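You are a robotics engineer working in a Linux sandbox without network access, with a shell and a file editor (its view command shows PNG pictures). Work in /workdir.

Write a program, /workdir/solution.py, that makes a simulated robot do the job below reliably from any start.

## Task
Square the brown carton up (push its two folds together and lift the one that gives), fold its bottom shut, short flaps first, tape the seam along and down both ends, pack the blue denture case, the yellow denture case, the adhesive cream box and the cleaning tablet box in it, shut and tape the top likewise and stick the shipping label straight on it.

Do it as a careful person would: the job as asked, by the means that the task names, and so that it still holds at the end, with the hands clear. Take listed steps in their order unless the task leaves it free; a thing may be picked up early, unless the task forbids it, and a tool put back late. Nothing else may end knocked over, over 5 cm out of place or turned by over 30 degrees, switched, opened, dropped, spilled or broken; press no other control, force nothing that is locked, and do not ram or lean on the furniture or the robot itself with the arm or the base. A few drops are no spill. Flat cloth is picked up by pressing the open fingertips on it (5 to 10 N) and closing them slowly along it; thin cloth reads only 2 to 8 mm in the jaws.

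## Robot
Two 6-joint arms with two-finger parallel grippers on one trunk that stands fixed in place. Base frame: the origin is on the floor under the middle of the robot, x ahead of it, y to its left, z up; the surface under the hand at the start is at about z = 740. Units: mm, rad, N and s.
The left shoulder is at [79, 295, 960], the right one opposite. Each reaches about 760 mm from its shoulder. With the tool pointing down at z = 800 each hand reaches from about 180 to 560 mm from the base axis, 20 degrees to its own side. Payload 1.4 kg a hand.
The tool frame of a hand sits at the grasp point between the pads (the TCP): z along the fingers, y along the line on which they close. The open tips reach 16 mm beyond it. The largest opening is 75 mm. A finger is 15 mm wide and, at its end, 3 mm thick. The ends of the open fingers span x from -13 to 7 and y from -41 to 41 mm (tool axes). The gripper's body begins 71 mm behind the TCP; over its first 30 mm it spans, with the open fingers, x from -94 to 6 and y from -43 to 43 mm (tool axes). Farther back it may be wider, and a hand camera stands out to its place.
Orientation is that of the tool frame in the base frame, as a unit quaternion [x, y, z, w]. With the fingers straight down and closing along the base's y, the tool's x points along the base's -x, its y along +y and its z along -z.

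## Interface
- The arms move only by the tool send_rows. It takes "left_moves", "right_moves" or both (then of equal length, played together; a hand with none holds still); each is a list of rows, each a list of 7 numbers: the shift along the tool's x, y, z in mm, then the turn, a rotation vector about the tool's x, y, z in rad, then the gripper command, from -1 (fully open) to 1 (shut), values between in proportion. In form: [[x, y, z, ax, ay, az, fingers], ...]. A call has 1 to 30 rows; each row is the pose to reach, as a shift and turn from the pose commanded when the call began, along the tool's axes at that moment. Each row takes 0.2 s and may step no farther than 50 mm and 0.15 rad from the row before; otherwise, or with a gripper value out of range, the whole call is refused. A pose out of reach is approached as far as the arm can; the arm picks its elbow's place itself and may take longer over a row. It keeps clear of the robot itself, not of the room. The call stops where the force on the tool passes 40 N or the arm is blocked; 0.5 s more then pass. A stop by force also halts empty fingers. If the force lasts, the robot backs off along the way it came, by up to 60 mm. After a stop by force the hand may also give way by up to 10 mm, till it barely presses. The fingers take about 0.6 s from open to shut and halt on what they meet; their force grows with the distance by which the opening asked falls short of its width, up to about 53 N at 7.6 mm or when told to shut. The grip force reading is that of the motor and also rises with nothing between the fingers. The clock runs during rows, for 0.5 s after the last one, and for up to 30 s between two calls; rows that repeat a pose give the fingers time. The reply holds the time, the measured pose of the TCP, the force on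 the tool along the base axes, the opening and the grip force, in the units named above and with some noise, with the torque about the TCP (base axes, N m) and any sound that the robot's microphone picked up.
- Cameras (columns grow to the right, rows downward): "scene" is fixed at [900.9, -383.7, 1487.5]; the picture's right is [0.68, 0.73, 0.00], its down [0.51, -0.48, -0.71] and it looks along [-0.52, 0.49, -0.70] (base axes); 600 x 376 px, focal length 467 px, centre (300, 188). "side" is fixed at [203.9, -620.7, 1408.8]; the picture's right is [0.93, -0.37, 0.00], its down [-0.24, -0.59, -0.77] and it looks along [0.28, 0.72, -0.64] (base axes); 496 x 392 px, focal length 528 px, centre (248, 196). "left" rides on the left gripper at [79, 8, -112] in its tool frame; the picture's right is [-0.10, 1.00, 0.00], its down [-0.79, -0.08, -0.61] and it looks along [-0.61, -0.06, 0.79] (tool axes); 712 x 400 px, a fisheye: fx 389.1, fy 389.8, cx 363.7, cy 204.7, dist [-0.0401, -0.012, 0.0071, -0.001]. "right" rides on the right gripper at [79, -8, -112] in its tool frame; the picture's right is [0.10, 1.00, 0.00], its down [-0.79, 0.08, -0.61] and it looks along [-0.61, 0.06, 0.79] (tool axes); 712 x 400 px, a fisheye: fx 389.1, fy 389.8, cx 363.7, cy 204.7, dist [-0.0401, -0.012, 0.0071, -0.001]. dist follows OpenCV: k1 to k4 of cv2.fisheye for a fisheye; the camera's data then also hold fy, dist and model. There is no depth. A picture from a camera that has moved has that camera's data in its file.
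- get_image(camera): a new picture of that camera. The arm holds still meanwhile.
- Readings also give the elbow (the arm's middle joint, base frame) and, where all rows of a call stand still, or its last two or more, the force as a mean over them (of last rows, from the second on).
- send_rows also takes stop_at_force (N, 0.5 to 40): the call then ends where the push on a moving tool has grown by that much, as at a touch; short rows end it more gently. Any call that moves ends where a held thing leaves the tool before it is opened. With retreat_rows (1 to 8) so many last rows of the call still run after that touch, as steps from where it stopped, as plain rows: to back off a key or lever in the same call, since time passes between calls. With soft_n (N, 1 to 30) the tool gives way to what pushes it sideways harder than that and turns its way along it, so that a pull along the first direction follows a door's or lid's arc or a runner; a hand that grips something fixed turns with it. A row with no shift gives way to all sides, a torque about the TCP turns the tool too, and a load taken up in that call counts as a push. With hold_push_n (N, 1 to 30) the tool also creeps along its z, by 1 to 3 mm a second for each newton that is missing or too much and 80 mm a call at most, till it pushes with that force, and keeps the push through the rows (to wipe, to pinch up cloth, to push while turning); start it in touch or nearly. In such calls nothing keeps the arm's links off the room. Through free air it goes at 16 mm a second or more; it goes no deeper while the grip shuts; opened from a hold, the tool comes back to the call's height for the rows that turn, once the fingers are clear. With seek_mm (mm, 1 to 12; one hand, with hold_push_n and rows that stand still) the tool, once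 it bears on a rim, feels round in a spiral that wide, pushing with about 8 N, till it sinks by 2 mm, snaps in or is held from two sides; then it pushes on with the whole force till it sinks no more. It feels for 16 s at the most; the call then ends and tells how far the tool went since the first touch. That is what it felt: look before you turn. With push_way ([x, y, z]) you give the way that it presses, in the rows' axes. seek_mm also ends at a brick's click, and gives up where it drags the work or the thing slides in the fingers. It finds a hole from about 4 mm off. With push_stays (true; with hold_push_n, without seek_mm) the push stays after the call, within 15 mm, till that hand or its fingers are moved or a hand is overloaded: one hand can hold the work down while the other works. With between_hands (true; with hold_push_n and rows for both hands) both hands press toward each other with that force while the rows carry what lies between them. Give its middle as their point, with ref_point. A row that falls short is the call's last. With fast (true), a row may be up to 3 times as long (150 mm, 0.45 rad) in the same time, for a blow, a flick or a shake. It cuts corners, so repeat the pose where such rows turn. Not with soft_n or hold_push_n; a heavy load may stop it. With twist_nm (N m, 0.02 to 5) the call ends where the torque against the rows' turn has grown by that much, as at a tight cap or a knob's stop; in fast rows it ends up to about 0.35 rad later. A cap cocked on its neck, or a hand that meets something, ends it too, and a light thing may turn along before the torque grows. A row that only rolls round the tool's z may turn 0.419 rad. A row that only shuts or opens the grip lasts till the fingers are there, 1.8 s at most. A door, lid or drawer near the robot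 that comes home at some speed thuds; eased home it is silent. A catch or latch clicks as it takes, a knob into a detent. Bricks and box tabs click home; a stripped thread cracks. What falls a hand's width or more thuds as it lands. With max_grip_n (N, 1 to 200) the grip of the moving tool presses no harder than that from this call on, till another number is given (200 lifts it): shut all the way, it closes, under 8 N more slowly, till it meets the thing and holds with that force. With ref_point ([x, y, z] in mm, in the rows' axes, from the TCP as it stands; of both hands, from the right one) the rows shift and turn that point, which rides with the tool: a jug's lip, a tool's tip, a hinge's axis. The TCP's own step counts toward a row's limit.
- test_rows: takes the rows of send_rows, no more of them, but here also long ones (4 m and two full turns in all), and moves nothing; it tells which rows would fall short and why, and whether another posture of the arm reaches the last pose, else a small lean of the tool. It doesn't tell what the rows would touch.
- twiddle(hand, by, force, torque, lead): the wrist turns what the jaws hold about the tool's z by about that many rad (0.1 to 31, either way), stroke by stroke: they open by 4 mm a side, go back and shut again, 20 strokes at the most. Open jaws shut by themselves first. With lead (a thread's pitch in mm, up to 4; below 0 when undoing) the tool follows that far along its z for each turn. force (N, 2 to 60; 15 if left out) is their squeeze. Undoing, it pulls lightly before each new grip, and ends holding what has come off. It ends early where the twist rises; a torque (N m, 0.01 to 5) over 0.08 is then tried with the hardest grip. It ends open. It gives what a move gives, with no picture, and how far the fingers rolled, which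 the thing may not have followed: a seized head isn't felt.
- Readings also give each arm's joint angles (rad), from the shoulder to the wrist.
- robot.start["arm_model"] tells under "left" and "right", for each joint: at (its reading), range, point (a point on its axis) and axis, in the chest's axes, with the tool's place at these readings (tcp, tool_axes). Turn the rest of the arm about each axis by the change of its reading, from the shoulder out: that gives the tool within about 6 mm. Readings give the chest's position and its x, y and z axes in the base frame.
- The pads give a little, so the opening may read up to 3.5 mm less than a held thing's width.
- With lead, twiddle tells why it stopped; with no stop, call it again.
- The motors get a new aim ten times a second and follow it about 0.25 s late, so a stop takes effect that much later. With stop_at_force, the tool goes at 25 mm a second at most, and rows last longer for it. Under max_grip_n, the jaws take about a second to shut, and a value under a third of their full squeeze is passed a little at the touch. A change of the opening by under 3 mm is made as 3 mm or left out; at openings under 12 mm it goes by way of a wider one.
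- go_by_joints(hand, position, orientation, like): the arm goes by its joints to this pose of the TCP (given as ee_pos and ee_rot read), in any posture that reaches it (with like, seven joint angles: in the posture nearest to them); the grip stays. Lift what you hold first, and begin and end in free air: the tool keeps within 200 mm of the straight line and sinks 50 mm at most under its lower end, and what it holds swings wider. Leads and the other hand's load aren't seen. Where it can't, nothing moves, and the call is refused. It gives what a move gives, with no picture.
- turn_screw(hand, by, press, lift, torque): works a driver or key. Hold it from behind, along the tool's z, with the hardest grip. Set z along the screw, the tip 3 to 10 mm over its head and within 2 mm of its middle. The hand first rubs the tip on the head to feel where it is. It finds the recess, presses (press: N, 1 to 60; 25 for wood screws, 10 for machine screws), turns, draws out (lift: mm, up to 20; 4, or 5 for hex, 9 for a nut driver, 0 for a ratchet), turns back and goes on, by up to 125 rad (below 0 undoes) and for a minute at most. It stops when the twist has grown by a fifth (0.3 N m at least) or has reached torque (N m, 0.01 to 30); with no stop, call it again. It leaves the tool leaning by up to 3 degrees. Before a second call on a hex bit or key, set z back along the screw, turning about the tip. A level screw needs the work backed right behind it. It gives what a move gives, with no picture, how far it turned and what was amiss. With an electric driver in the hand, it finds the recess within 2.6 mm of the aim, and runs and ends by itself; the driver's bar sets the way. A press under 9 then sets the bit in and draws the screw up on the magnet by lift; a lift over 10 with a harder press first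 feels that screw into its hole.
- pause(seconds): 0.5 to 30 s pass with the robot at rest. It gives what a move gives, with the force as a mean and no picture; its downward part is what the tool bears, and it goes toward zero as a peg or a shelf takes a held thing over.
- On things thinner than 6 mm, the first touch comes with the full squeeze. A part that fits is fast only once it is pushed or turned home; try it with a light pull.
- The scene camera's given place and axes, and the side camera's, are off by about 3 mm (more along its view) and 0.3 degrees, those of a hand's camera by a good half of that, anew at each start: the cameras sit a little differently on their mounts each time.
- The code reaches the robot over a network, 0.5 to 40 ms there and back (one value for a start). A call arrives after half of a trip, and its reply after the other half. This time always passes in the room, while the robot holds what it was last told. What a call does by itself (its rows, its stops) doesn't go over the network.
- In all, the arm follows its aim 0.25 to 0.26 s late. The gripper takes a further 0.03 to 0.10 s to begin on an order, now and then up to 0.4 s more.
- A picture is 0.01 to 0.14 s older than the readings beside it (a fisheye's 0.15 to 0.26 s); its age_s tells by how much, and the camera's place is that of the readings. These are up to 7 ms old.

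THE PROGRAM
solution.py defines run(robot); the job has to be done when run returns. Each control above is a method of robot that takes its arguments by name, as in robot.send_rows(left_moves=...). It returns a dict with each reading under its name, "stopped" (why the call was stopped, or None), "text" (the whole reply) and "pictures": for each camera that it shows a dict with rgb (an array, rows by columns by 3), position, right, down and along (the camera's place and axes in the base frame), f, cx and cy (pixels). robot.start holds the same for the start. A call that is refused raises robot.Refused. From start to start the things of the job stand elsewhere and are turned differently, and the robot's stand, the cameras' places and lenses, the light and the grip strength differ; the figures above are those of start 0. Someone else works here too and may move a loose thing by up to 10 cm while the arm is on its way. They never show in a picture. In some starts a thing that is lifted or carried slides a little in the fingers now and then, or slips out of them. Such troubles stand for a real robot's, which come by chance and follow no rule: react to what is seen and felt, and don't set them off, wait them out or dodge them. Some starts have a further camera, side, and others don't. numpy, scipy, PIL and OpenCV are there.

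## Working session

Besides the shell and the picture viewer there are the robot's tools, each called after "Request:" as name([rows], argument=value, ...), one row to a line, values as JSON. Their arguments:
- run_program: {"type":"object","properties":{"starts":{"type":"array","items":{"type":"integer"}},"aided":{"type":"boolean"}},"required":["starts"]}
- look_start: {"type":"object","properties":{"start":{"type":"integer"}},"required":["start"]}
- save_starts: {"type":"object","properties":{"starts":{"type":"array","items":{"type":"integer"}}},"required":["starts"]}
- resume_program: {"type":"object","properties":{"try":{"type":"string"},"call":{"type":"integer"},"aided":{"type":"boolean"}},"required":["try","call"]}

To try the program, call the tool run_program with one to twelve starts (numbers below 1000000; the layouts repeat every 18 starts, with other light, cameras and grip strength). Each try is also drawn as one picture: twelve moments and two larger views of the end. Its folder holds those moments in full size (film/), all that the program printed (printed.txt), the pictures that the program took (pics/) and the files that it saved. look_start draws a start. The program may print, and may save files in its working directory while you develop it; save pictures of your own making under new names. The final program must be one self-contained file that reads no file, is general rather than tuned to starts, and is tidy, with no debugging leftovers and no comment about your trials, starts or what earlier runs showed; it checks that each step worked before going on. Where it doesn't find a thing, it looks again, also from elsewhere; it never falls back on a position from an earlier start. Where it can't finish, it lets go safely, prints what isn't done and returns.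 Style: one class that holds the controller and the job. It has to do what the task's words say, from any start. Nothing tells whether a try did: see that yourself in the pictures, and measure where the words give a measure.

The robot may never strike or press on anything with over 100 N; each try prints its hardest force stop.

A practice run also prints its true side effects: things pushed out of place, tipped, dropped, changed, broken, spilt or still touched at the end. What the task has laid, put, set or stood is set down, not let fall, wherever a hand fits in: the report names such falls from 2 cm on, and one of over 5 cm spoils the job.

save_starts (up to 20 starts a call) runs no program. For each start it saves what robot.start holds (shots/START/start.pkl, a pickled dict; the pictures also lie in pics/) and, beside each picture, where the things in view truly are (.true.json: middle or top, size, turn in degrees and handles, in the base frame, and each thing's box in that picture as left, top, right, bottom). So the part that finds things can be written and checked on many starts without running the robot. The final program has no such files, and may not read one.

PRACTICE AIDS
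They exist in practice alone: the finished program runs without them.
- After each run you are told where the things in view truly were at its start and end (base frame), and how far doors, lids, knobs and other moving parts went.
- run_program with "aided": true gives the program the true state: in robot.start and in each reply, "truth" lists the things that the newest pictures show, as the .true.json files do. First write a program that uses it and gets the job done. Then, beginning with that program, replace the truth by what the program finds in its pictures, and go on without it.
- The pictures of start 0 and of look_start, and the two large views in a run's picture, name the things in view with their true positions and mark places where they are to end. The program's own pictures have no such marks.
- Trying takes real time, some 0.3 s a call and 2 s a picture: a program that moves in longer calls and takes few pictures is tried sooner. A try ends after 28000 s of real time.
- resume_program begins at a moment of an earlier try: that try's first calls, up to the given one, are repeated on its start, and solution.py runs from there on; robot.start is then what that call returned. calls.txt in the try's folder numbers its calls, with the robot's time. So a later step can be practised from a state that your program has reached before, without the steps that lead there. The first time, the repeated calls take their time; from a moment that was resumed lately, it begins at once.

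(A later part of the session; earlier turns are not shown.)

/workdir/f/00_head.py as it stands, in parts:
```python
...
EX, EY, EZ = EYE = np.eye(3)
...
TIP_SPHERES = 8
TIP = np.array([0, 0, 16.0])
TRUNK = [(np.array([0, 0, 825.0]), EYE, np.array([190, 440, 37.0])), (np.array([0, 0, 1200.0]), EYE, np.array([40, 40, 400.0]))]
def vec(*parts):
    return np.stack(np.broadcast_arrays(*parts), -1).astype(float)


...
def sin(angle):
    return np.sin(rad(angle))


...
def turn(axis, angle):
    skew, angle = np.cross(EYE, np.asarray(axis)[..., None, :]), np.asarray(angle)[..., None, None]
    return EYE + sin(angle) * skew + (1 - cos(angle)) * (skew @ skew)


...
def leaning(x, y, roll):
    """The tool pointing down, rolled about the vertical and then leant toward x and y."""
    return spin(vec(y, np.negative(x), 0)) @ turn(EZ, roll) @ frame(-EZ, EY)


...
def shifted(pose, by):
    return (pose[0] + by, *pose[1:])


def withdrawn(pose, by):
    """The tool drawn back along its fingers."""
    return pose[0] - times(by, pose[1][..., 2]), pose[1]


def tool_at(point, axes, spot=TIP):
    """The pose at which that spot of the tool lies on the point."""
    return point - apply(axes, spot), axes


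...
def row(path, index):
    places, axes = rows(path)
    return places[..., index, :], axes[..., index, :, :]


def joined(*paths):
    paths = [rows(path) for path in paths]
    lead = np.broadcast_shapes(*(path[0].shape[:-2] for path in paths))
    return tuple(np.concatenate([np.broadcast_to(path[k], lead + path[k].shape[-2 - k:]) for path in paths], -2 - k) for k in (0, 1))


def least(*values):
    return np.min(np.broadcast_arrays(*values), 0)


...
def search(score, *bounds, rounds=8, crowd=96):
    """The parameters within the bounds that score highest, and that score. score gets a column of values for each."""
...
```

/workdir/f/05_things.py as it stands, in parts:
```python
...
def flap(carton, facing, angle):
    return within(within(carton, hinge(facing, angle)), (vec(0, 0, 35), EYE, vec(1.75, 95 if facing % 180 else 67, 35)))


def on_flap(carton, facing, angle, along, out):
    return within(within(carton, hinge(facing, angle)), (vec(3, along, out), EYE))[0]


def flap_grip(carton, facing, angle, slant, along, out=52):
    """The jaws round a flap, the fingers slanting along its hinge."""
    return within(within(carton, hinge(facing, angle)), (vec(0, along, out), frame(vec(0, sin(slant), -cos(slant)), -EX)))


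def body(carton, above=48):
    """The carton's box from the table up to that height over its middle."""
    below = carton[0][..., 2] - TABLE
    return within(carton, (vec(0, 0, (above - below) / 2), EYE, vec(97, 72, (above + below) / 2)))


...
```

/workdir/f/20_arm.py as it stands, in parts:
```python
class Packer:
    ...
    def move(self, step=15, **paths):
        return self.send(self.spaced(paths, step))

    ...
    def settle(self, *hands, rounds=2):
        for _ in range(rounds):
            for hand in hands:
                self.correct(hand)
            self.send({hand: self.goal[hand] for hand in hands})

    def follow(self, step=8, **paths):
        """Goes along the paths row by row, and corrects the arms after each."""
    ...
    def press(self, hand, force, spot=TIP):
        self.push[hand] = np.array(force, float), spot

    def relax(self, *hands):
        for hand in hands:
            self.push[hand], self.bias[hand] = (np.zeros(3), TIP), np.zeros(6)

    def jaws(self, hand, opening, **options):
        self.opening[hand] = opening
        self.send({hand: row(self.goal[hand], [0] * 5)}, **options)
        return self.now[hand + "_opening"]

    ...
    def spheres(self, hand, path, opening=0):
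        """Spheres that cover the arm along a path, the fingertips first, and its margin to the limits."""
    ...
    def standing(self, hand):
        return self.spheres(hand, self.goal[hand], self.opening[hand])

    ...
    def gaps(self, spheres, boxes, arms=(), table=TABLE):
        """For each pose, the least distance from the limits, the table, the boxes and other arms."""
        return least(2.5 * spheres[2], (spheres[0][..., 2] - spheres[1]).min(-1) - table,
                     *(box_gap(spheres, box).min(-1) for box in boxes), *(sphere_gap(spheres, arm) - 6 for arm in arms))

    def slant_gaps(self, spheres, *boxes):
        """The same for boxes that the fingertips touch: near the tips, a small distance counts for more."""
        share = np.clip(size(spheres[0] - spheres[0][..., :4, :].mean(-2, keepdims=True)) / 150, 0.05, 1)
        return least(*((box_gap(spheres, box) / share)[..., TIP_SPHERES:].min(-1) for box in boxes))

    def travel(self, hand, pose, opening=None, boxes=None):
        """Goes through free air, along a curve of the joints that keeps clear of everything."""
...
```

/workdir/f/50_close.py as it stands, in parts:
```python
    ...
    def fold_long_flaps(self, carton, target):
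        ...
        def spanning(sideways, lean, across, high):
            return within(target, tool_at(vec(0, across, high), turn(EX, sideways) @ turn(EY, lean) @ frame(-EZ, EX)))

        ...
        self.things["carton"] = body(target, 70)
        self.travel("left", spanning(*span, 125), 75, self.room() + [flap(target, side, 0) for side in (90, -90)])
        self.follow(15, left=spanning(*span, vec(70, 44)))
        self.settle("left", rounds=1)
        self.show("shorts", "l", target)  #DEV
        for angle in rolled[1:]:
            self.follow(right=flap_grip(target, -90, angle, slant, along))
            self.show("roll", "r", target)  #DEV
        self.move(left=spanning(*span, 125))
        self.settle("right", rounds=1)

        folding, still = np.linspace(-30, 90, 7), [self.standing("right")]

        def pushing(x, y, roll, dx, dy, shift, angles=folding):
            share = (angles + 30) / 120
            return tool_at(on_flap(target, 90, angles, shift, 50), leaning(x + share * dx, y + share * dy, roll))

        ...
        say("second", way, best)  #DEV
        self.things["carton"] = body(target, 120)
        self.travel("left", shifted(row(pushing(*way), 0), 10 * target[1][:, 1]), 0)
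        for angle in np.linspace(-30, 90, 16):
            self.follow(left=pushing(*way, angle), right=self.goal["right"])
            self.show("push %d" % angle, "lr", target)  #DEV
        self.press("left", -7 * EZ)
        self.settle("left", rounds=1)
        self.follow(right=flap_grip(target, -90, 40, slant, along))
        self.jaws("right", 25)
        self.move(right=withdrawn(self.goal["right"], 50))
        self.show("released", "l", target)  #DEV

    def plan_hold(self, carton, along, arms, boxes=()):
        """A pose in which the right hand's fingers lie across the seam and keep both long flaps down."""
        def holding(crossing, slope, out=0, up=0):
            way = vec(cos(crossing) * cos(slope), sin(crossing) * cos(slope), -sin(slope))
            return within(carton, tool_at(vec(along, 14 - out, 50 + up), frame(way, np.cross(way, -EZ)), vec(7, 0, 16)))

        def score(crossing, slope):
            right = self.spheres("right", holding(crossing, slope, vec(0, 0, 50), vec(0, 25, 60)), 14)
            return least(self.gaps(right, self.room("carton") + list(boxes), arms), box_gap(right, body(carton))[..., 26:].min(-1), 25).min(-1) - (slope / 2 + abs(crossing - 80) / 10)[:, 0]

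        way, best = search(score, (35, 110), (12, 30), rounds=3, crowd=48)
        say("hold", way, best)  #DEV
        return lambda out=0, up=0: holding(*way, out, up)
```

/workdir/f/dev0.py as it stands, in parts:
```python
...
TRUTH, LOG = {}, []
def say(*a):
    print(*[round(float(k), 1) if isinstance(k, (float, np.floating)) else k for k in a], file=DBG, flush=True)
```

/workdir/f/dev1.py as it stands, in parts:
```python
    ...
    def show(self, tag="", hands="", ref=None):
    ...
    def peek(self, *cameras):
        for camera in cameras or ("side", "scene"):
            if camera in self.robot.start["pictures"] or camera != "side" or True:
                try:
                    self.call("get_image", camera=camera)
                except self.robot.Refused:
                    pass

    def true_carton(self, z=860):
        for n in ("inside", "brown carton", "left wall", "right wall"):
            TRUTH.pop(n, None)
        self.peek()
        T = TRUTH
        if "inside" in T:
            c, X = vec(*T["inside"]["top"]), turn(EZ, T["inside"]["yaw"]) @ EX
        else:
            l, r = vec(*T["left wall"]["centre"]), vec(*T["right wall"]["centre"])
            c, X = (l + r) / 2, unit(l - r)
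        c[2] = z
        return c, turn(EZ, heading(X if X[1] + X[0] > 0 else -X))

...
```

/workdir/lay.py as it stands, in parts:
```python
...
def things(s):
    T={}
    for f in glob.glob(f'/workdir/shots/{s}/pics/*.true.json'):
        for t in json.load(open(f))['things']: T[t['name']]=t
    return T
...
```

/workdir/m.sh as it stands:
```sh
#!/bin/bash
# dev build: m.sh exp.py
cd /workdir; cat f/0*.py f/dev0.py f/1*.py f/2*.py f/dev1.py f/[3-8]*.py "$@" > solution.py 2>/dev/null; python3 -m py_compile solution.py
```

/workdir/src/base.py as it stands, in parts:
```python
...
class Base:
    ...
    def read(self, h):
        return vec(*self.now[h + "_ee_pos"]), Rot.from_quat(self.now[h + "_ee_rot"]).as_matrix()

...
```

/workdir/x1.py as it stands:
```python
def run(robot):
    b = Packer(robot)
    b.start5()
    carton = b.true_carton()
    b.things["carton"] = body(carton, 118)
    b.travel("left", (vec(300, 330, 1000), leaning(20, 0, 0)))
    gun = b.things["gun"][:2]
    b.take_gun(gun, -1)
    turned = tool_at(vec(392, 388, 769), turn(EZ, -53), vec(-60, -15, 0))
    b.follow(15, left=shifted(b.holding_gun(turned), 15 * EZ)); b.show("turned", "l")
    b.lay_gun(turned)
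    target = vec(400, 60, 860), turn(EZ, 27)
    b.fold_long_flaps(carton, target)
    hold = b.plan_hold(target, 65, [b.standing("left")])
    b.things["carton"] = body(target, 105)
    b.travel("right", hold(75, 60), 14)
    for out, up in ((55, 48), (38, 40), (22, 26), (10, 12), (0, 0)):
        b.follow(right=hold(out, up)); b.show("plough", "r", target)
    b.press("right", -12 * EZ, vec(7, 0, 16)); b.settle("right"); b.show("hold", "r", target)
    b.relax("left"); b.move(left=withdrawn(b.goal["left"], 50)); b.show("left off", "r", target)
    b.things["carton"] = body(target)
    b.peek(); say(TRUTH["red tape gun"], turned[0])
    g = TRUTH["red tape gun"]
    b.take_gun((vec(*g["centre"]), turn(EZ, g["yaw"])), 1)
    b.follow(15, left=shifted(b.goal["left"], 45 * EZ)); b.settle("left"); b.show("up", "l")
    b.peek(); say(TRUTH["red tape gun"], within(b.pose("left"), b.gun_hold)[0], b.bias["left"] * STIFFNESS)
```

```bash
cd /workdir; cat > d.sh <<'E'
#!/bin/bash
d=$(ls -d /workdir/runs/*/ | sort | tail -${2:-1}); for x in $d; do echo $x; sed -E 's/  +/ /g; s/\.0([], ])/\1/g; s/\.([] ])/\1/g; s/\[ /[/g; s/ \]/]/g; s/, / /g' $x/dbg.txt | cut -c1-${1:-200}; done
E
./d.sh 190
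```

```text
/workdir/runs/038_start5/
gun width 21.9
25 turned bbf=-5 lbf=81 rbf=74 [359 91 901] -88 t90 |l [392.3 389 761] e [0.3 1 -0] 0.1 F [-0.7 -0.1 0]
long [70 -75 -16.9 3.5 27.8] 10.3
38 gripped lbf=81 rbf=74 [355 90 901] -88 t90 |r [-60.3 -69.1 92.8] e [-0.3 0.9 -1.7] 0.3 F [0.1 -0.5 -0.6]
53 set lbf=81 rbf=74 [387 55 902] -153 t90 |r [-60.8 -70.9 93.1] e [-0.8 -0.9 -1.4] 0.5 F [0.8 0.1 -1]
61 shorts lbf=98 lw=92 rbf=85 [388 55 902] -154 t90 |l [2.8 25.6 42.6] e [2.8 -2.2 -1.4] 0.8 F [-1.1 -0.3 -1.6]
68 roll bbf=20 lbf=100 lw=92 rbf=86 [387 56 902] -153 t89 |r [-59.9 -52.7 91.6] e [0.1 -0.1 0.4] 0.3 F [-0.4 0.6 0.4]
75 roll bbf=42 lbf=99 lw=92 rbf=85 [386 57 902] -153 t90 |r [-59.9 -36.8 81.2] e [0.1 0.9 -0.3] 0.5 F [0.2 0.1 -0.4]
82 roll bbf=61 Fbf=-14 Ftf=-3 lbf=101 lw=92 rbf=86 [386 59 904] -153 t88 |r [-59.4 -24.9 72.3] e [0.6 2.6 5.4] 2 F [1.7 -1.8 -2.8]
second [38.1 -47.4 -5.2 -0.5 -0.3 19.8] 20.0
87 push -30 bbf=62 Fbf=-14 lbf=95 lw=92 rbf=86 [387 61 904] -153 t87 |l [-20 99.5 85.9] e [-0.2 1.9 -3.9] 0.9 F [-0.3 0.7 0.8] |r [-56.9 -22.2 71.9] e [3.1 5.3 5] 1.6 F [1.9 -3.5 -7.2]
88 push -22 bbf=62 Fbf=-14 lbf=95 lw=92 rbf=86 [390 58 904] -153 t88 |l [-19.1 94.3 90.1] e [0.7 2.8 -3.2] 0.8 F [-0.2 -2.1 -0.8] |r [-56 -25.9 71.2] e [4 1.6 4.3] 1.7 F [0 -3 -7.8]
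89 push -14 bbf=62 Fbf=-15 lbf=95 lw=92 rbf=86 [391 51 904] -155 t88 |l [-19.6 87.8 90.5] e [0.2 2.8 -5.3] 1.4 F [-0.6 -1.2 1] |r [-59.1 -30.7 70.3] e [0.8 -3.2 3.4] 2.2 F [-0.5 -2.4 -9.2]
90 push -6 bbf=63 Fbf=-15 lbf=95 lw=92 rbf=86 [392 46 904] -156 t88 |l [-18.9 82.8 90.5] e [0.9 4.6 -6.9] 2 F [-1 -2 1.8] |r [-60.3 -33.9 69.8] e [-0.3 -6.4 2.9] 2.6 F [-0.6 -1.5 -9.5]
91 push 2 bbf=63 Fbf=-15 lbf=94 lw=92 rbf=86 [394 41 903] -157 t88 |l [-17.7 77.2 90.1] e [2.1 5.9 -8] 2.4 F [-1.5 -3.8 2.2] |r [-61 -37.2 70] e [-1.1 -9.7 3] 3.1 F [-0.6 -0.1 -9.7]
92 push 10 bbf=63 Fbf=-15 lbf=94 lw=92 rbf=86 [396 37 903] -158 t88 |l [-17.3 73 89.6] e [2.5 8.7 -8.1] 2.7 F [-1.4 -9.6 0.2] |r [-61.9 -40.4 70] e [-1.9 -12.9 3.1] 3.6 F [-1 2.1 -10.2]
93 push 18 bbf=63 Fbf=-15 lbf=94 lw=92 rbf=86 [397 30 902] -159 t88 |l [-16.5 65.5 88.6] e [3.3 8.1 -7.8] 2.8 F [-1.7 -13.3 -0] |r [-64.2 -45.9 69.2] e [-4.2 -18.4 2.2] 4.7 F [-1.6 5.1 -11.1
94 push 26 bbf=64 Fbf=-14 lbf=94 lw=92 rbf=86 [399 23 902] -162 t88 |l [-13.9 56.6 87.9] e [5.9 5.8 -6.3] 2.4 F [-2.6 -15.6 -0.5] |r [-65.8 -48.9 68.6] e [-5.8 -21.4 1.7] 5.4 F [-1.3 8.4 -11
95 push 34 bbf=64 Fbf=-13 lbf=94 lw=92 rbf=86 [401 20 901] -163 t88 |l [-12.7 51.8 86.3] e [7 7.3 -4.8] 2.6 F [-3.1 -20.7 -2.3] |r [-65.7 -51.5 69.2] e [-5.7 -24 2.2] 6 F [-1.6 12.3 -12]
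96 push 42 bbf=64 Fbf=-13 lbf=94 lw=92 rbf=86 [403 14 900] -164 t87 |l [-11.8 44.4 84.6] e [8 5.7 -2.5] 2.5 F [-4.2 -22.6 -2.5] |r [-66.3 -56.2 68.5] e [-6.4 -28.7 1.6] 6.9 F [-2.4 16.4 -11.
97 push 50 bbf=64 Fbf=-13 lbf=94 lw=92 rbf=86 [403 6 900] -166 t87 |l [-12.2 36.1 84.7] e [7.6 2.4 2.2] 1.9 F [-4.7 -21.5 -3] |r [-70.4 -63.1 69.6] e [-10.4 -35.6 2.6] 9.1 F [-0.7 17.7 -8.8]
98 push 58 bbf=64 Fbf=-13 lbf=94 lw=92 rbf=86 [404 0 900] -168 t87 |l [-12.3 30.2 84.6] e [7.5 1.1 7.5] 2 F [-4.4 -23 -5] |r [-72.4 -66.8 69.7] e [-12.5 -39.3 2.8] 10.5 F [1.3 18.8 -6.7]
99 push 66 bbf=64 Fbf=-12 lbf=94 lw=92 rbf=86 rtf=-2 [407 -4 900] -169 t87 |l [-9.8 23.5 84.5] e [10 -2 13.5] 3.1 F [-3.9 -25.1 -8] |r [-71.4 -71 70.4] e [-11.4 -43.5 3.5] 11.2 F [1 20.7 -5.
100 push 74 bbf=63 Fbf=-8 lbf=94 lw=92 rbf=86 rtf=-1 [409 -7 901] -172 t86 |l [-7.2 17.1 85.2] e [12.6 -5.7 20.6] 4.6 F [-3 -27.2 -11.6] |r [-72.1 -71.6 72.5] e [-12.1 -44.1 5.5] 11.5 F [1.1
101 push 82 bbf=68 Fbf=34 Ftf=-6 lbf=88 lw=89 rbf=88 [404 9 903] -170 t88 |l [-14.6 10.6 74.5] e [5.1 -10.3 16.6] 3.8 F [-3.2 -18.1 -9.7] |r [-74.6 -55.7 68.2] e [-14.6 -28.2 1.2] 8.7 F [6 1
102 push 90 bbf=68 Fbf=34 Ftf=-7 lbf=88 lw=89 rbf=88 [404 8 903] -170 t89 |l [-15.1 10 74.7] e [4.7 -10 23.7] 5.2 F [-2.9 -18.9 -12.3] |r [-74.7 -56.4 68.2] e [-14.7 -28.9 1.2] 9 F [9.8 15.5
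114 released bbf=38 Fbf=90 Ftf=16 lbf=90 lw=91 rbf=90 [402 41 903] -163 t84 |l [-23 22.6 45.8] e [-3.2 2.6 -5.2] 2.9 F [-3.6 -0.5 -15.4]
hold [79.9 14.6] 17.7
118 plough bbf=47 Fbf=90 Ftf=16 lbf=90 lw=91 rbf=90 [402 41 903] -163 t84 |r [66.5 -38.9 105.4] e [1.2 0.4 0.6] 0.5 F [-0.2 1 -0.6]
121 plough bbf=49 Fbf=90 Ftf=16 lbf=90 lw=91 rbf=90 [402 41 903] -163 t84 |r [65.6 -23.3 99.1] e [0.3 -1.1 2.4] 0.1 F [0.4 1.2 -1.3]
124 plough bbf=57 Fbf=90 Ftf=16 lbf=90 lw=91 rbf=90 [402 40 903] -163 t84 |r [64.7 -6.2 87.8] e [-0.6 0.1 5.1] 0.9 F [0.1 0.9 -1.6]
127 plough bbf=68 Fbf=90 Ftf=16 lbf=90 lw=91 rbf=90 [402 40 903] -163 t84 |r [65.6 4.6 73.5] e [0.3 -1.1 4.7] 0.7 F [-0 1.4 -2.6]
129 plough bbf=80 Fbf=90 Ftf=16 lbf=90 lw=91 rbf=90 [402 40 903] -163 t84 |r [65.7 15.5 56.3] e [0.4 -0.3 -0.5] 0.2 F [0.2 1.3 -2.7]
131 hold bbf=84 Fbf=90 Ftf=16 lbf=90 lw=91 rbf=90 [402 39 903] -163 t85 |r [64.7 17.1 43.1] e [-0.3 3.1 -6.9] 0.3 F [-1.3 -0.8 -8.4]
132 left off bbf=77 Fbf=82 Ftf=17 lbf=89 lw=91 rbf=89 [405 29 900] -163 t89 |r [60.8 19.6 44.6] e [-4.2 5.6 -5.4] 1.1 F [-0.6 -0.8 -8.9]
{'name': 'red tape gun' 'centre': [445 348 769] 'size': [307 125 58] 'yaw': -54 'tilt': 0 'foot_top_z': [740 798] 'handles': [[376 414 769]]} [440.1 349.1 769]
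gun width 21.9
148 up bbf=76 Fbf=78 Ftf=15 lbf=89 lw=91 rbf=89 [405 26 900] -163 t89 |l [397.1 389.8 807.2] e [-0.5 2.1 1.2] 0.3 F [0.5 -0.2 -4.2]
{'name': 'red tape gun' 'centre': [447 351 830] 'size': [307 125 58] 'yaw': -54 'tilt': 1 'foot_top_z': [799 861] 'handles': [[378 417 831]]} [444.6 350.2 830.2] [0 -0.2 0.7 0 0.2 -0.1]
```

```bash
cd /workdir
python3 - <<'E'
s=open('f/dev1.py').read()
s=s.replace('''            c, X = vec(*T["inside"]["top"]), turn(EZ, T["inside"]["yaw"]) @ EX
''','''            c, X = vec(*T["inside"]["top"]), turn(EZ, T["inside"]["yaw"]) @ EX
            c = c + X * 70 * sin(90 - T.get("left wall", T.get("right wall", {"now": 90}))["now"])
''')
open('f/dev1.py','w').write(s)
s=open('f/50_close.py').read()
a=s.index('        self.move(left=spanning(*span, 125))'); b=s.index('    def plan_hold')
s=s[:a]+'''        self.follow(right=flap_grip(target, -90, 40, slant, along))
        self.jaws("right", 25)
        self.relax("right")
        self.move(right=withdrawn(self.goal["right"], 50))
        self.show("released", "l", target)  #DEV
        hold = self.plan_hold(target, 50, [self.standing("left")])
        self.things["carton"] = body(target, 105)
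        self.travel("right", hold(85, 60), 14)
        for out, up in ((66, 47), (52, 38), (40, 24), (33, 11), (30, 1)):
            self.follow(right=hold(out, up))
            self.show("plough", "lr", target)  #DEV
        self.press("right", -8 * EZ, EDGE)
        self.settle("right", rounds=1)
        self.relax("left")
        self.move(left=spanning(*span, 125))
        self.show("pressed", "r", target)  #DEV

        folding, still = np.linspace(-30, 90, 7), [self.standing("right")]

        def pushing(x, y, roll, dx, dy, shift, angles=folding):
            share = (angles + 30) / 120
            return tool_at(on_flap(target, 90, angles, shift, 50), leaning(x + share * dx, y + share * dy, roll))

        def score(*way):
            left = self.spheres("left", pushing(*way))
            return least(self.gaps(left, room, still), self.slant_gaps(left, flap(target, 90, folding)), 20).min(-1) \\
                - (abs(way[3] / 50) + abs(way[4] / 50) + abs(way[5] / 10))[:, 0]

        way, best = search(score, (-40, 60), (-60, 60), (-180, 180), (-30, 30), (-30, 30), (-20, 50))
        say("second", way, best)  #DEV
        self.things["carton"] = body(target, 120)
        self.travel("left", shifted(row(pushing(*way), 0), 10 * target[1][:, 1]), 0)
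        for angle in np.linspace(-20, 90, 12):
            self.follow(left=pushing(*way, angle), right=self.goal["right"])
            self.show("push %d" % angle, "lr", target) if angle % 20 else 0  #DEV
        self.press("left", -5 * EZ)
        self.settle("left", rounds=1)
        self.relax("right")
        self.follow(right=joined(hold(30, 6), hold(0, 6), hold(0, 0)))
        self.press("right", -8 * EZ, EDGE)
        self.settle("right", rounds=1)
        self.show("hold", "lr", target)  #DEV
        self.relax("left")
        self.move(left=withdrawn(self.goal["left"], 50))
        self.things["carton"] = body(target)
        self.show("left off", "r", target)  #DEV

'''+s[b:]
s=s.replace("vec(7, 0, 16)","EDGE").replace("vec(0, 0, 50), vec(0, 25, 60)","vec(30, 30, 70), vec(0, 25, 60)").replace("vec(along, 14 - out, 50 + up)","vec(along, 14 - out, 49 + up)")
open('f/50_close.py','w').write(s)
s=open('f/00_head.py').read()
s=s.replace("TIP = np.array([0, 0, 16.0])","TIP, EDGE = np.array([0, 0, 16.0]), np.array([7, 0, 16.0])")
open('f/00_head.py','w').write(s)
s=open('x1.py').read()
a=s.index('    hold = b.plan_hold'); b=s.index('    b.peek(); say(TRUTH["red')
s=s[:a]+s[b:]
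s=s.replace("vec(392, 388, 769), turn(EZ, -53)","vec(372, 392, 769), turn(EZ, -50)")
open('x1.py','w').write(s)
E
./m.sh x1.py; python3 fake.py | cut -c1-100
```

```text
gun width 20.0
long [ 70.  -75.  -16.9   3.5  27.8] 10.3
hold [64.2 12. ] -3.0
second [ 15.9 -48.1 -69.2  -0.2   0.1   0. ] 20.0
{'name': 'red tape gun', 'centre': [418.0, 395.0, 769.0], 'size': [307.0, 125.0, 58.0], 'yaw': 9.0, 
gun width 20.0
{'name': 'red tape gun', 'centre': [418.0, 395.0, 769.0], 'size': [307.0, 125.0, 58.0], 'yaw': 9.0, 
21 s
```

Request:
resume_program(try="028_start5", call=79, aided=true)

```text
start 5: the program ran to its end; ended at 361 s after 162 calls; force stops 0; side effects: pk carton back is still touched; pk gun is still touched; pk carton back bottom is still touched; picture: runs/039_start5/film.png
truly, at the start (base frame, mm): blue denture case middle [568.0, 219.0, 758.0], turned -82.0 degrees; brown carton inside top [348.0, 178.0, 813.0], turned -86.0 degrees; yellow denture case middle [569.0, 84.0, 758.0], turned 11.0 degrees; adhesive cream box middle [366.0, -171.0, 752.0], turned 144.0 degrees; cleaning tablet box middle [573.0, -31.0, 757.0], turned -102.0 degrees; shipping label middle [530.0, -160.0, 815.0], turned -86.0 degrees; brown carton left bottom flap middle [308.0, 200.0, 748.0], turned to 0.0 degrees (shut 90.0, open 0.0); brown carton left wall middle [388.0, 206.0, 748.0], turned to 2.0 degrees (shut 90.0, open 0.0); brown carton front bottom flap middle [306.0, 175.0, 742.0], turned to 0.0 degrees (shut 90.0, open 0.0); brown carton left top flap middle [468.0, 211.0, 748.0], turned to 0.0 degrees (shut 90.0, open 0.0); brown carton front top flap middle [474.0, 187.0, 742.0], turned to 0.0 degrees (shut 90.0, open 0.0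); brown carton back bottom flap middle [316.0, 35.0, 751.0], turned to 0.0 degrees (shut 90.0, open 0.0); brown carton back wall middle [400.0, 41.0, 751.0], turned to 178.0 degrees (shut 90.0, open 0.0); red tape gun middle [418.0, 395.0, 769.0], turned 9.0 degrees; brown carton right bottom flap middle [322.0, 10.0, 744.0], turned to -0.0 degrees (shut 90.0, open 0.0); brown carton right wall middle [402.0, 16.0, 744.0], turned to 2.0 degrees (shut 90.0, open 0.0)
truly, at the end (base frame, mm): brown carton middle [406.0, 118.0, 859.0], turned -163.0 degrees; blue denture case middle [568.0, 218.0, 758.0], turned -82.0 degrees; brown carton inside top [427.0, 49.0, 901.0], turned -163.0 degrees; yellow denture case middle [572.0, 86.0, 758.0], turned 12.0 degrees; adhesive cream box middle [366.0, -171.0, 752.0], turned 144.0 degrees; cleaning tablet box middle [577.0, -32.0, 757.0], turned -107.0 degrees; shipping label middle [530.0, -160.0, 815.0], turned -86.0 degrees; brown carton front bottom flap middle [406.0, 118.0, 943.0], turned to 0.8 degrees (shut 90.0, open 0.0); brown carton left bottom flap middle [487.0, 67.0, 904.0], turned to 89.5 degrees (shut 90.0, open 0.0); brown carton right bottom flap middle [369.0, 33.0, 904.0], turned to 89.2 degrees (shut 90.0, open 0.0); brown carton back bottom flap middle [440.0, 16.0, 910.0], turned to 85.4 degrees (shut 90.0, open 0.0); red tape gun middle [430.0, 357.0, 830.0], turned -52.0 degrees; brown carton left wall middle [521.0, 78.0, 859.0], turned to 91.3 degrees (shut 90.0, open 0.0); brown carton right wall middle [336.0, 21.0, 859.0], turned to 91.3 degrees (shut 90.0, open 0.0); brown carton back wall middle [451.0, -18.0, 859.0], turned to 88.7 degrees (shut 90.0, open 0.0); brown carton front top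 flap middle [406.0, 117.0, 775.0], turned to 1.8 degrees (shut 90.0, open 0.0)
truly, parts that move: brown carton left bottom flap turns from 90 (shut) to 0 (open) degrees: 0 at the start, 0 to 101.2 on the way, 89.5 at the end; brown carton left wall turns from 90 (shut) to 0 (open) degrees: 2 at the start, 2 to 92.6 on the way, 91.3 at the end; brown carton front bottom flap turns from 90 (shut) to 0 (open) degrees: 0 at the start, -10.2 to 7.1 on the way, 0.8 at the end; brown carton left top flap turns from 90 (shut) to 0 (open) degrees: 0 at the start, 0 to 0.1 on the way, 0.1 at the end; brown carton front top flap turns from 90 (shut) to 0 (open) degrees: 0 at the start, -2.4 to 1.9 on the way, 1.8 at the end; brown carton back bottom flap turns from 90 (shut) to 0 (open) degrees: 0 at the start, -5.8 to 90.6 on the way, 85.4 at the end; brown carton back wall turns from 90 (shut) to 0 (open) degrees: 178 at the start, 87.4 to 178 on the way, 88.7 at the end; brown carton right bottom flap turns from 90 (shut) to 0 (open) degrees: -0 at the start, -0 to 95.4 on the way, 89.2 at the end
```

```bash
cd /workdir; ./d.sh 190
```

```text
/workdir/runs/039_start5/
gun width 21.9
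24 turned bbf=-5 lbf=81 rbf=74 [359 91 901] -88 t90 |l [372.2 391.9 760.9] e [0.2 -0.1 -0.1] 0.2 F [-0.9 0.2 0.3]
long [70 -75 -16.9 3.5 27.8] 10.3
37 gripped lbf=81 rbf=74 [355 90 901] -88 t90 |r [-59.9 -69.4 92.2] e [0 0.6 -2.4] 0.6 F [-0.7 0.2 0]
52 set lbf=81 rbf=74 [393 59 903] -153 t89 |r [-59.5 -69.7 94.9] e [0.4 0.3 0.4] 0.4 F [2.2 0.1 -1.6]
60 shorts lbf=100 lw=91 rbf=93 [393 59 902] -154 t89 |l [0.8 26.5 41.1] e [0.8 -1.2 -2.9] 0.2 F [0.7 -0 -2.1]
67 roll bbf=20 lbf=100 lw=91 rbf=94 [393 60 903] -153 t89 |r [-59.6 -52.8 92] e [0.4 -0.3 0.9] 0.5 F [-2.1 0.5 1]
74 roll bbf=42 lbf=99 lw=90 rbf=94 [394 60 902] -153 t89 |r [-60.2 -37.2 81.8] e [-0.2 0.5 0.4] 0.3 F [-0.5 0 -1]
81 roll bbf=61 Fbf=-10 Ftf=-2 lbf=101 lw=90 rbf=95 [393 62 904] -153 t87 |r [-59.9 -24.9 72.4] e [0.1 2.6 5.5] 1.6 F [0.5 -1 -2.2]
92 released bbf=31 lbf=98 lw=90 rbf=93 [396 59 901] -154 t90 |l [2.1 24.7 41.1] e [2.1 -3 -2.9] 0.7 F [0.4 0.3 -1.8]
hold [64.2 12] -3.0
96 plough bbf=31 lbf=98 lw=90 rbf=93 [396 59 901] -154 t90 |l [2.1 24.7 41.1] e [2.1 -3 -2.9] 0.7 F [0.4 0.3 -1.8] |r [50.4 -51.2 102.7] e [-0.3 -0.5 -0.2] 0.2 F [-0.1 0.2 -0.7]
99 plough bbf=38 lbf=98 lw=90 rbf=93 [396 61 901] -153 t90 |l [2.2 25.3 41.1] e [2.2 -2.5 -2.9] 0.7 F [0.4 0.1 -1.9] |r [52.9 -38.8 96] e [2.2 -2.2 2.2] 0.9 F [0.1 1.3 -0.6]
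102 plough bbf=53 lbf=98 lw=90 rbf=93 [395 63 901] -152 t90 |l [2.1 26.2 41] e [2.1 -1.6 -3] 0.6 F [0.4 -0.1 -2] |r [53 -25.7 86.3] e [2.3 -1 6.5] 1.4 F [0.5 2.4 -2.1]
104 plough bbf=69 Ftf=1 lbf=98 lw=90 rbf=93 [395 64 901] -152 t90 |l [2.1 26.4 40.9] e [2.1 -1.4 -3.1] 0.6 F [0.4 -0.1 -1.9] |r [53.4 -16.7 73.6] e [2.8 1 6.8] 1.6 F [0.1 2.2 -4.6]
106 plough bbf=88 Ftf=1 lbf=98 lw=90 rbf=93 [395 64 901] -152 t90 |l [2.1 26.4 40.9] e [2.1 -1.4 -3.1] 0.6 F [0.4 -0.1 -1.9] |r [47.9 -11.8 55.8] e [-2.8 2.8 -1] 0.9 F [0.2 0.8 -3.6]
108 pressed bbf=90 lbf=90 lw=90 rbf=90 [395 64 901] -152 t90 |r [48.4 -13.4 46.2] e [-1.6 2.6 -3.8] 0.5 F [-0.1 -0.4 -5.4]
second [15.9 -48.1 -69.2 -0.2 0.1 0] 20.0
114 push -10 bbf=90 lbf=90 lw=90 rbf=90 [395 63 901] -152 t90 |l [1.1 82.8 96] e [1.1 1.2 -0.7] 0.7 F [-0.2 -1 -0.4] |r [48.8 -14.3 46.1] e [-1.2 1.7 -3.9] 0.4 F [-0.8 -1.7 -4.3]
118 push 10 bbf=90 btf=6 Fbf=3 lbf=90 lw=90 rbf=90 [398 44 901] -146 t90 |l [-1.2 63.8 98.4] e [-1.2 -0.4 0.6] 0.2 F [-0.3 -1.3 0.9] |r [50.1 -16.2 45.9] e [0.1 -0.2 -4.1] 0.3 F [-0.4 -1.3 -
122 push 30 bbf=90 btf=6 Fbf=3 lbf=90 lw=90 rbf=90 [401 14 901] -131 t90 |l [-0.5 48.2 91.7] e [-0.5 0.6 -1.1] 0.5 F [0.4 -1.6 0.2] |r [50.6 -17 45.6] e [0.6 -1 -4.4] 0.3 F [-0.5 -1 -4.8]
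126 push 50 bbf=90 btf=7 Fbf=5 lbf=90 lw=90 rbf=90 [410 -5 902] -122 t91 |l [-2.7 34.7 81] e [-2.7 1.1 -1.4] 0.6 F [1.2 -1.7 0.6] |r [51.8 -19 46.4] e [1.8 -3 -3.6] 0.8 F [-1.2 -0.9 -4.9]
130 push 70 bbf=90 btf=12 Fbf=6 lbf=90 lw=90 rbf=90 [415 -6 901] -124 t92 |l [-3 27.8 65.7] e [-3 3.8 -2.2] 1.3 F [2.5 -5.5 -1.2] |r [54.2 -20.4 46.4] e [4.2 -4.4 -3.6] 1.2 F [-2.3 1.1 -7.1]
134 push 90 bbf=90 btf=17 Fbf=3 lbf=90 lw=90 rbf=90 [420 -7 900] -127 t92 |l [-2.6 23 47.9] e [-2.5 3 -3.1] 1.3 F [3.1 -8 -1.2] |r [54.1 -21.5 43.9] e [4.1 -5.5 -6.1] 1.6 F [-4.9 3.2 -7.4]
142 hold bbf=78 lbf=91 lw=92 rbf=88 [444 19 907] -163 t95 |l [35.5 17.5 54.5] e [35.5 -2.5 3.5] 8.1 F [-2.1 -6.5 0.9] |r [55 3 53] e [5 -11 4] 2.2 F [2.9 12.4 -6.7]
143 left off bbf=82 lbf=89 lw=92 rbf=88 [428 47 901] -163 t90 |r [41.4 33.8 43.5] e [-8.6 19.8 -5.5] 2.4 F [-2.9 1.6 -2.8]
{'name': 'red tape gun' 'centre': [427 356 769] 'size': [307 125 58] 'yaw': -51 'tilt': 0 'foot_top_z': [740 798] 'handles': [[355 417 769]]} [422.1 355.7 769]
gun width 21.9
160 up bbf=85 Ftf=1 lbf=89 lw=91 rbf=89 [427 49 901] -163 t90 |l [378.2 393 808.1] e [0.7 -0.2 2.1] 0.3 F [0.6 -0.1 -4.9]
{'name': 'red tape gun' 'centre': [430 357 830] 'size': [307 125 58] 'yaw': -52 'tilt': 1 'foot_top_z': [799 861] 'handles': [[358 420 831]]} [427.5 355.5 831] [0.5 0.1 0.3 0.1 0.2 -0.1]
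```

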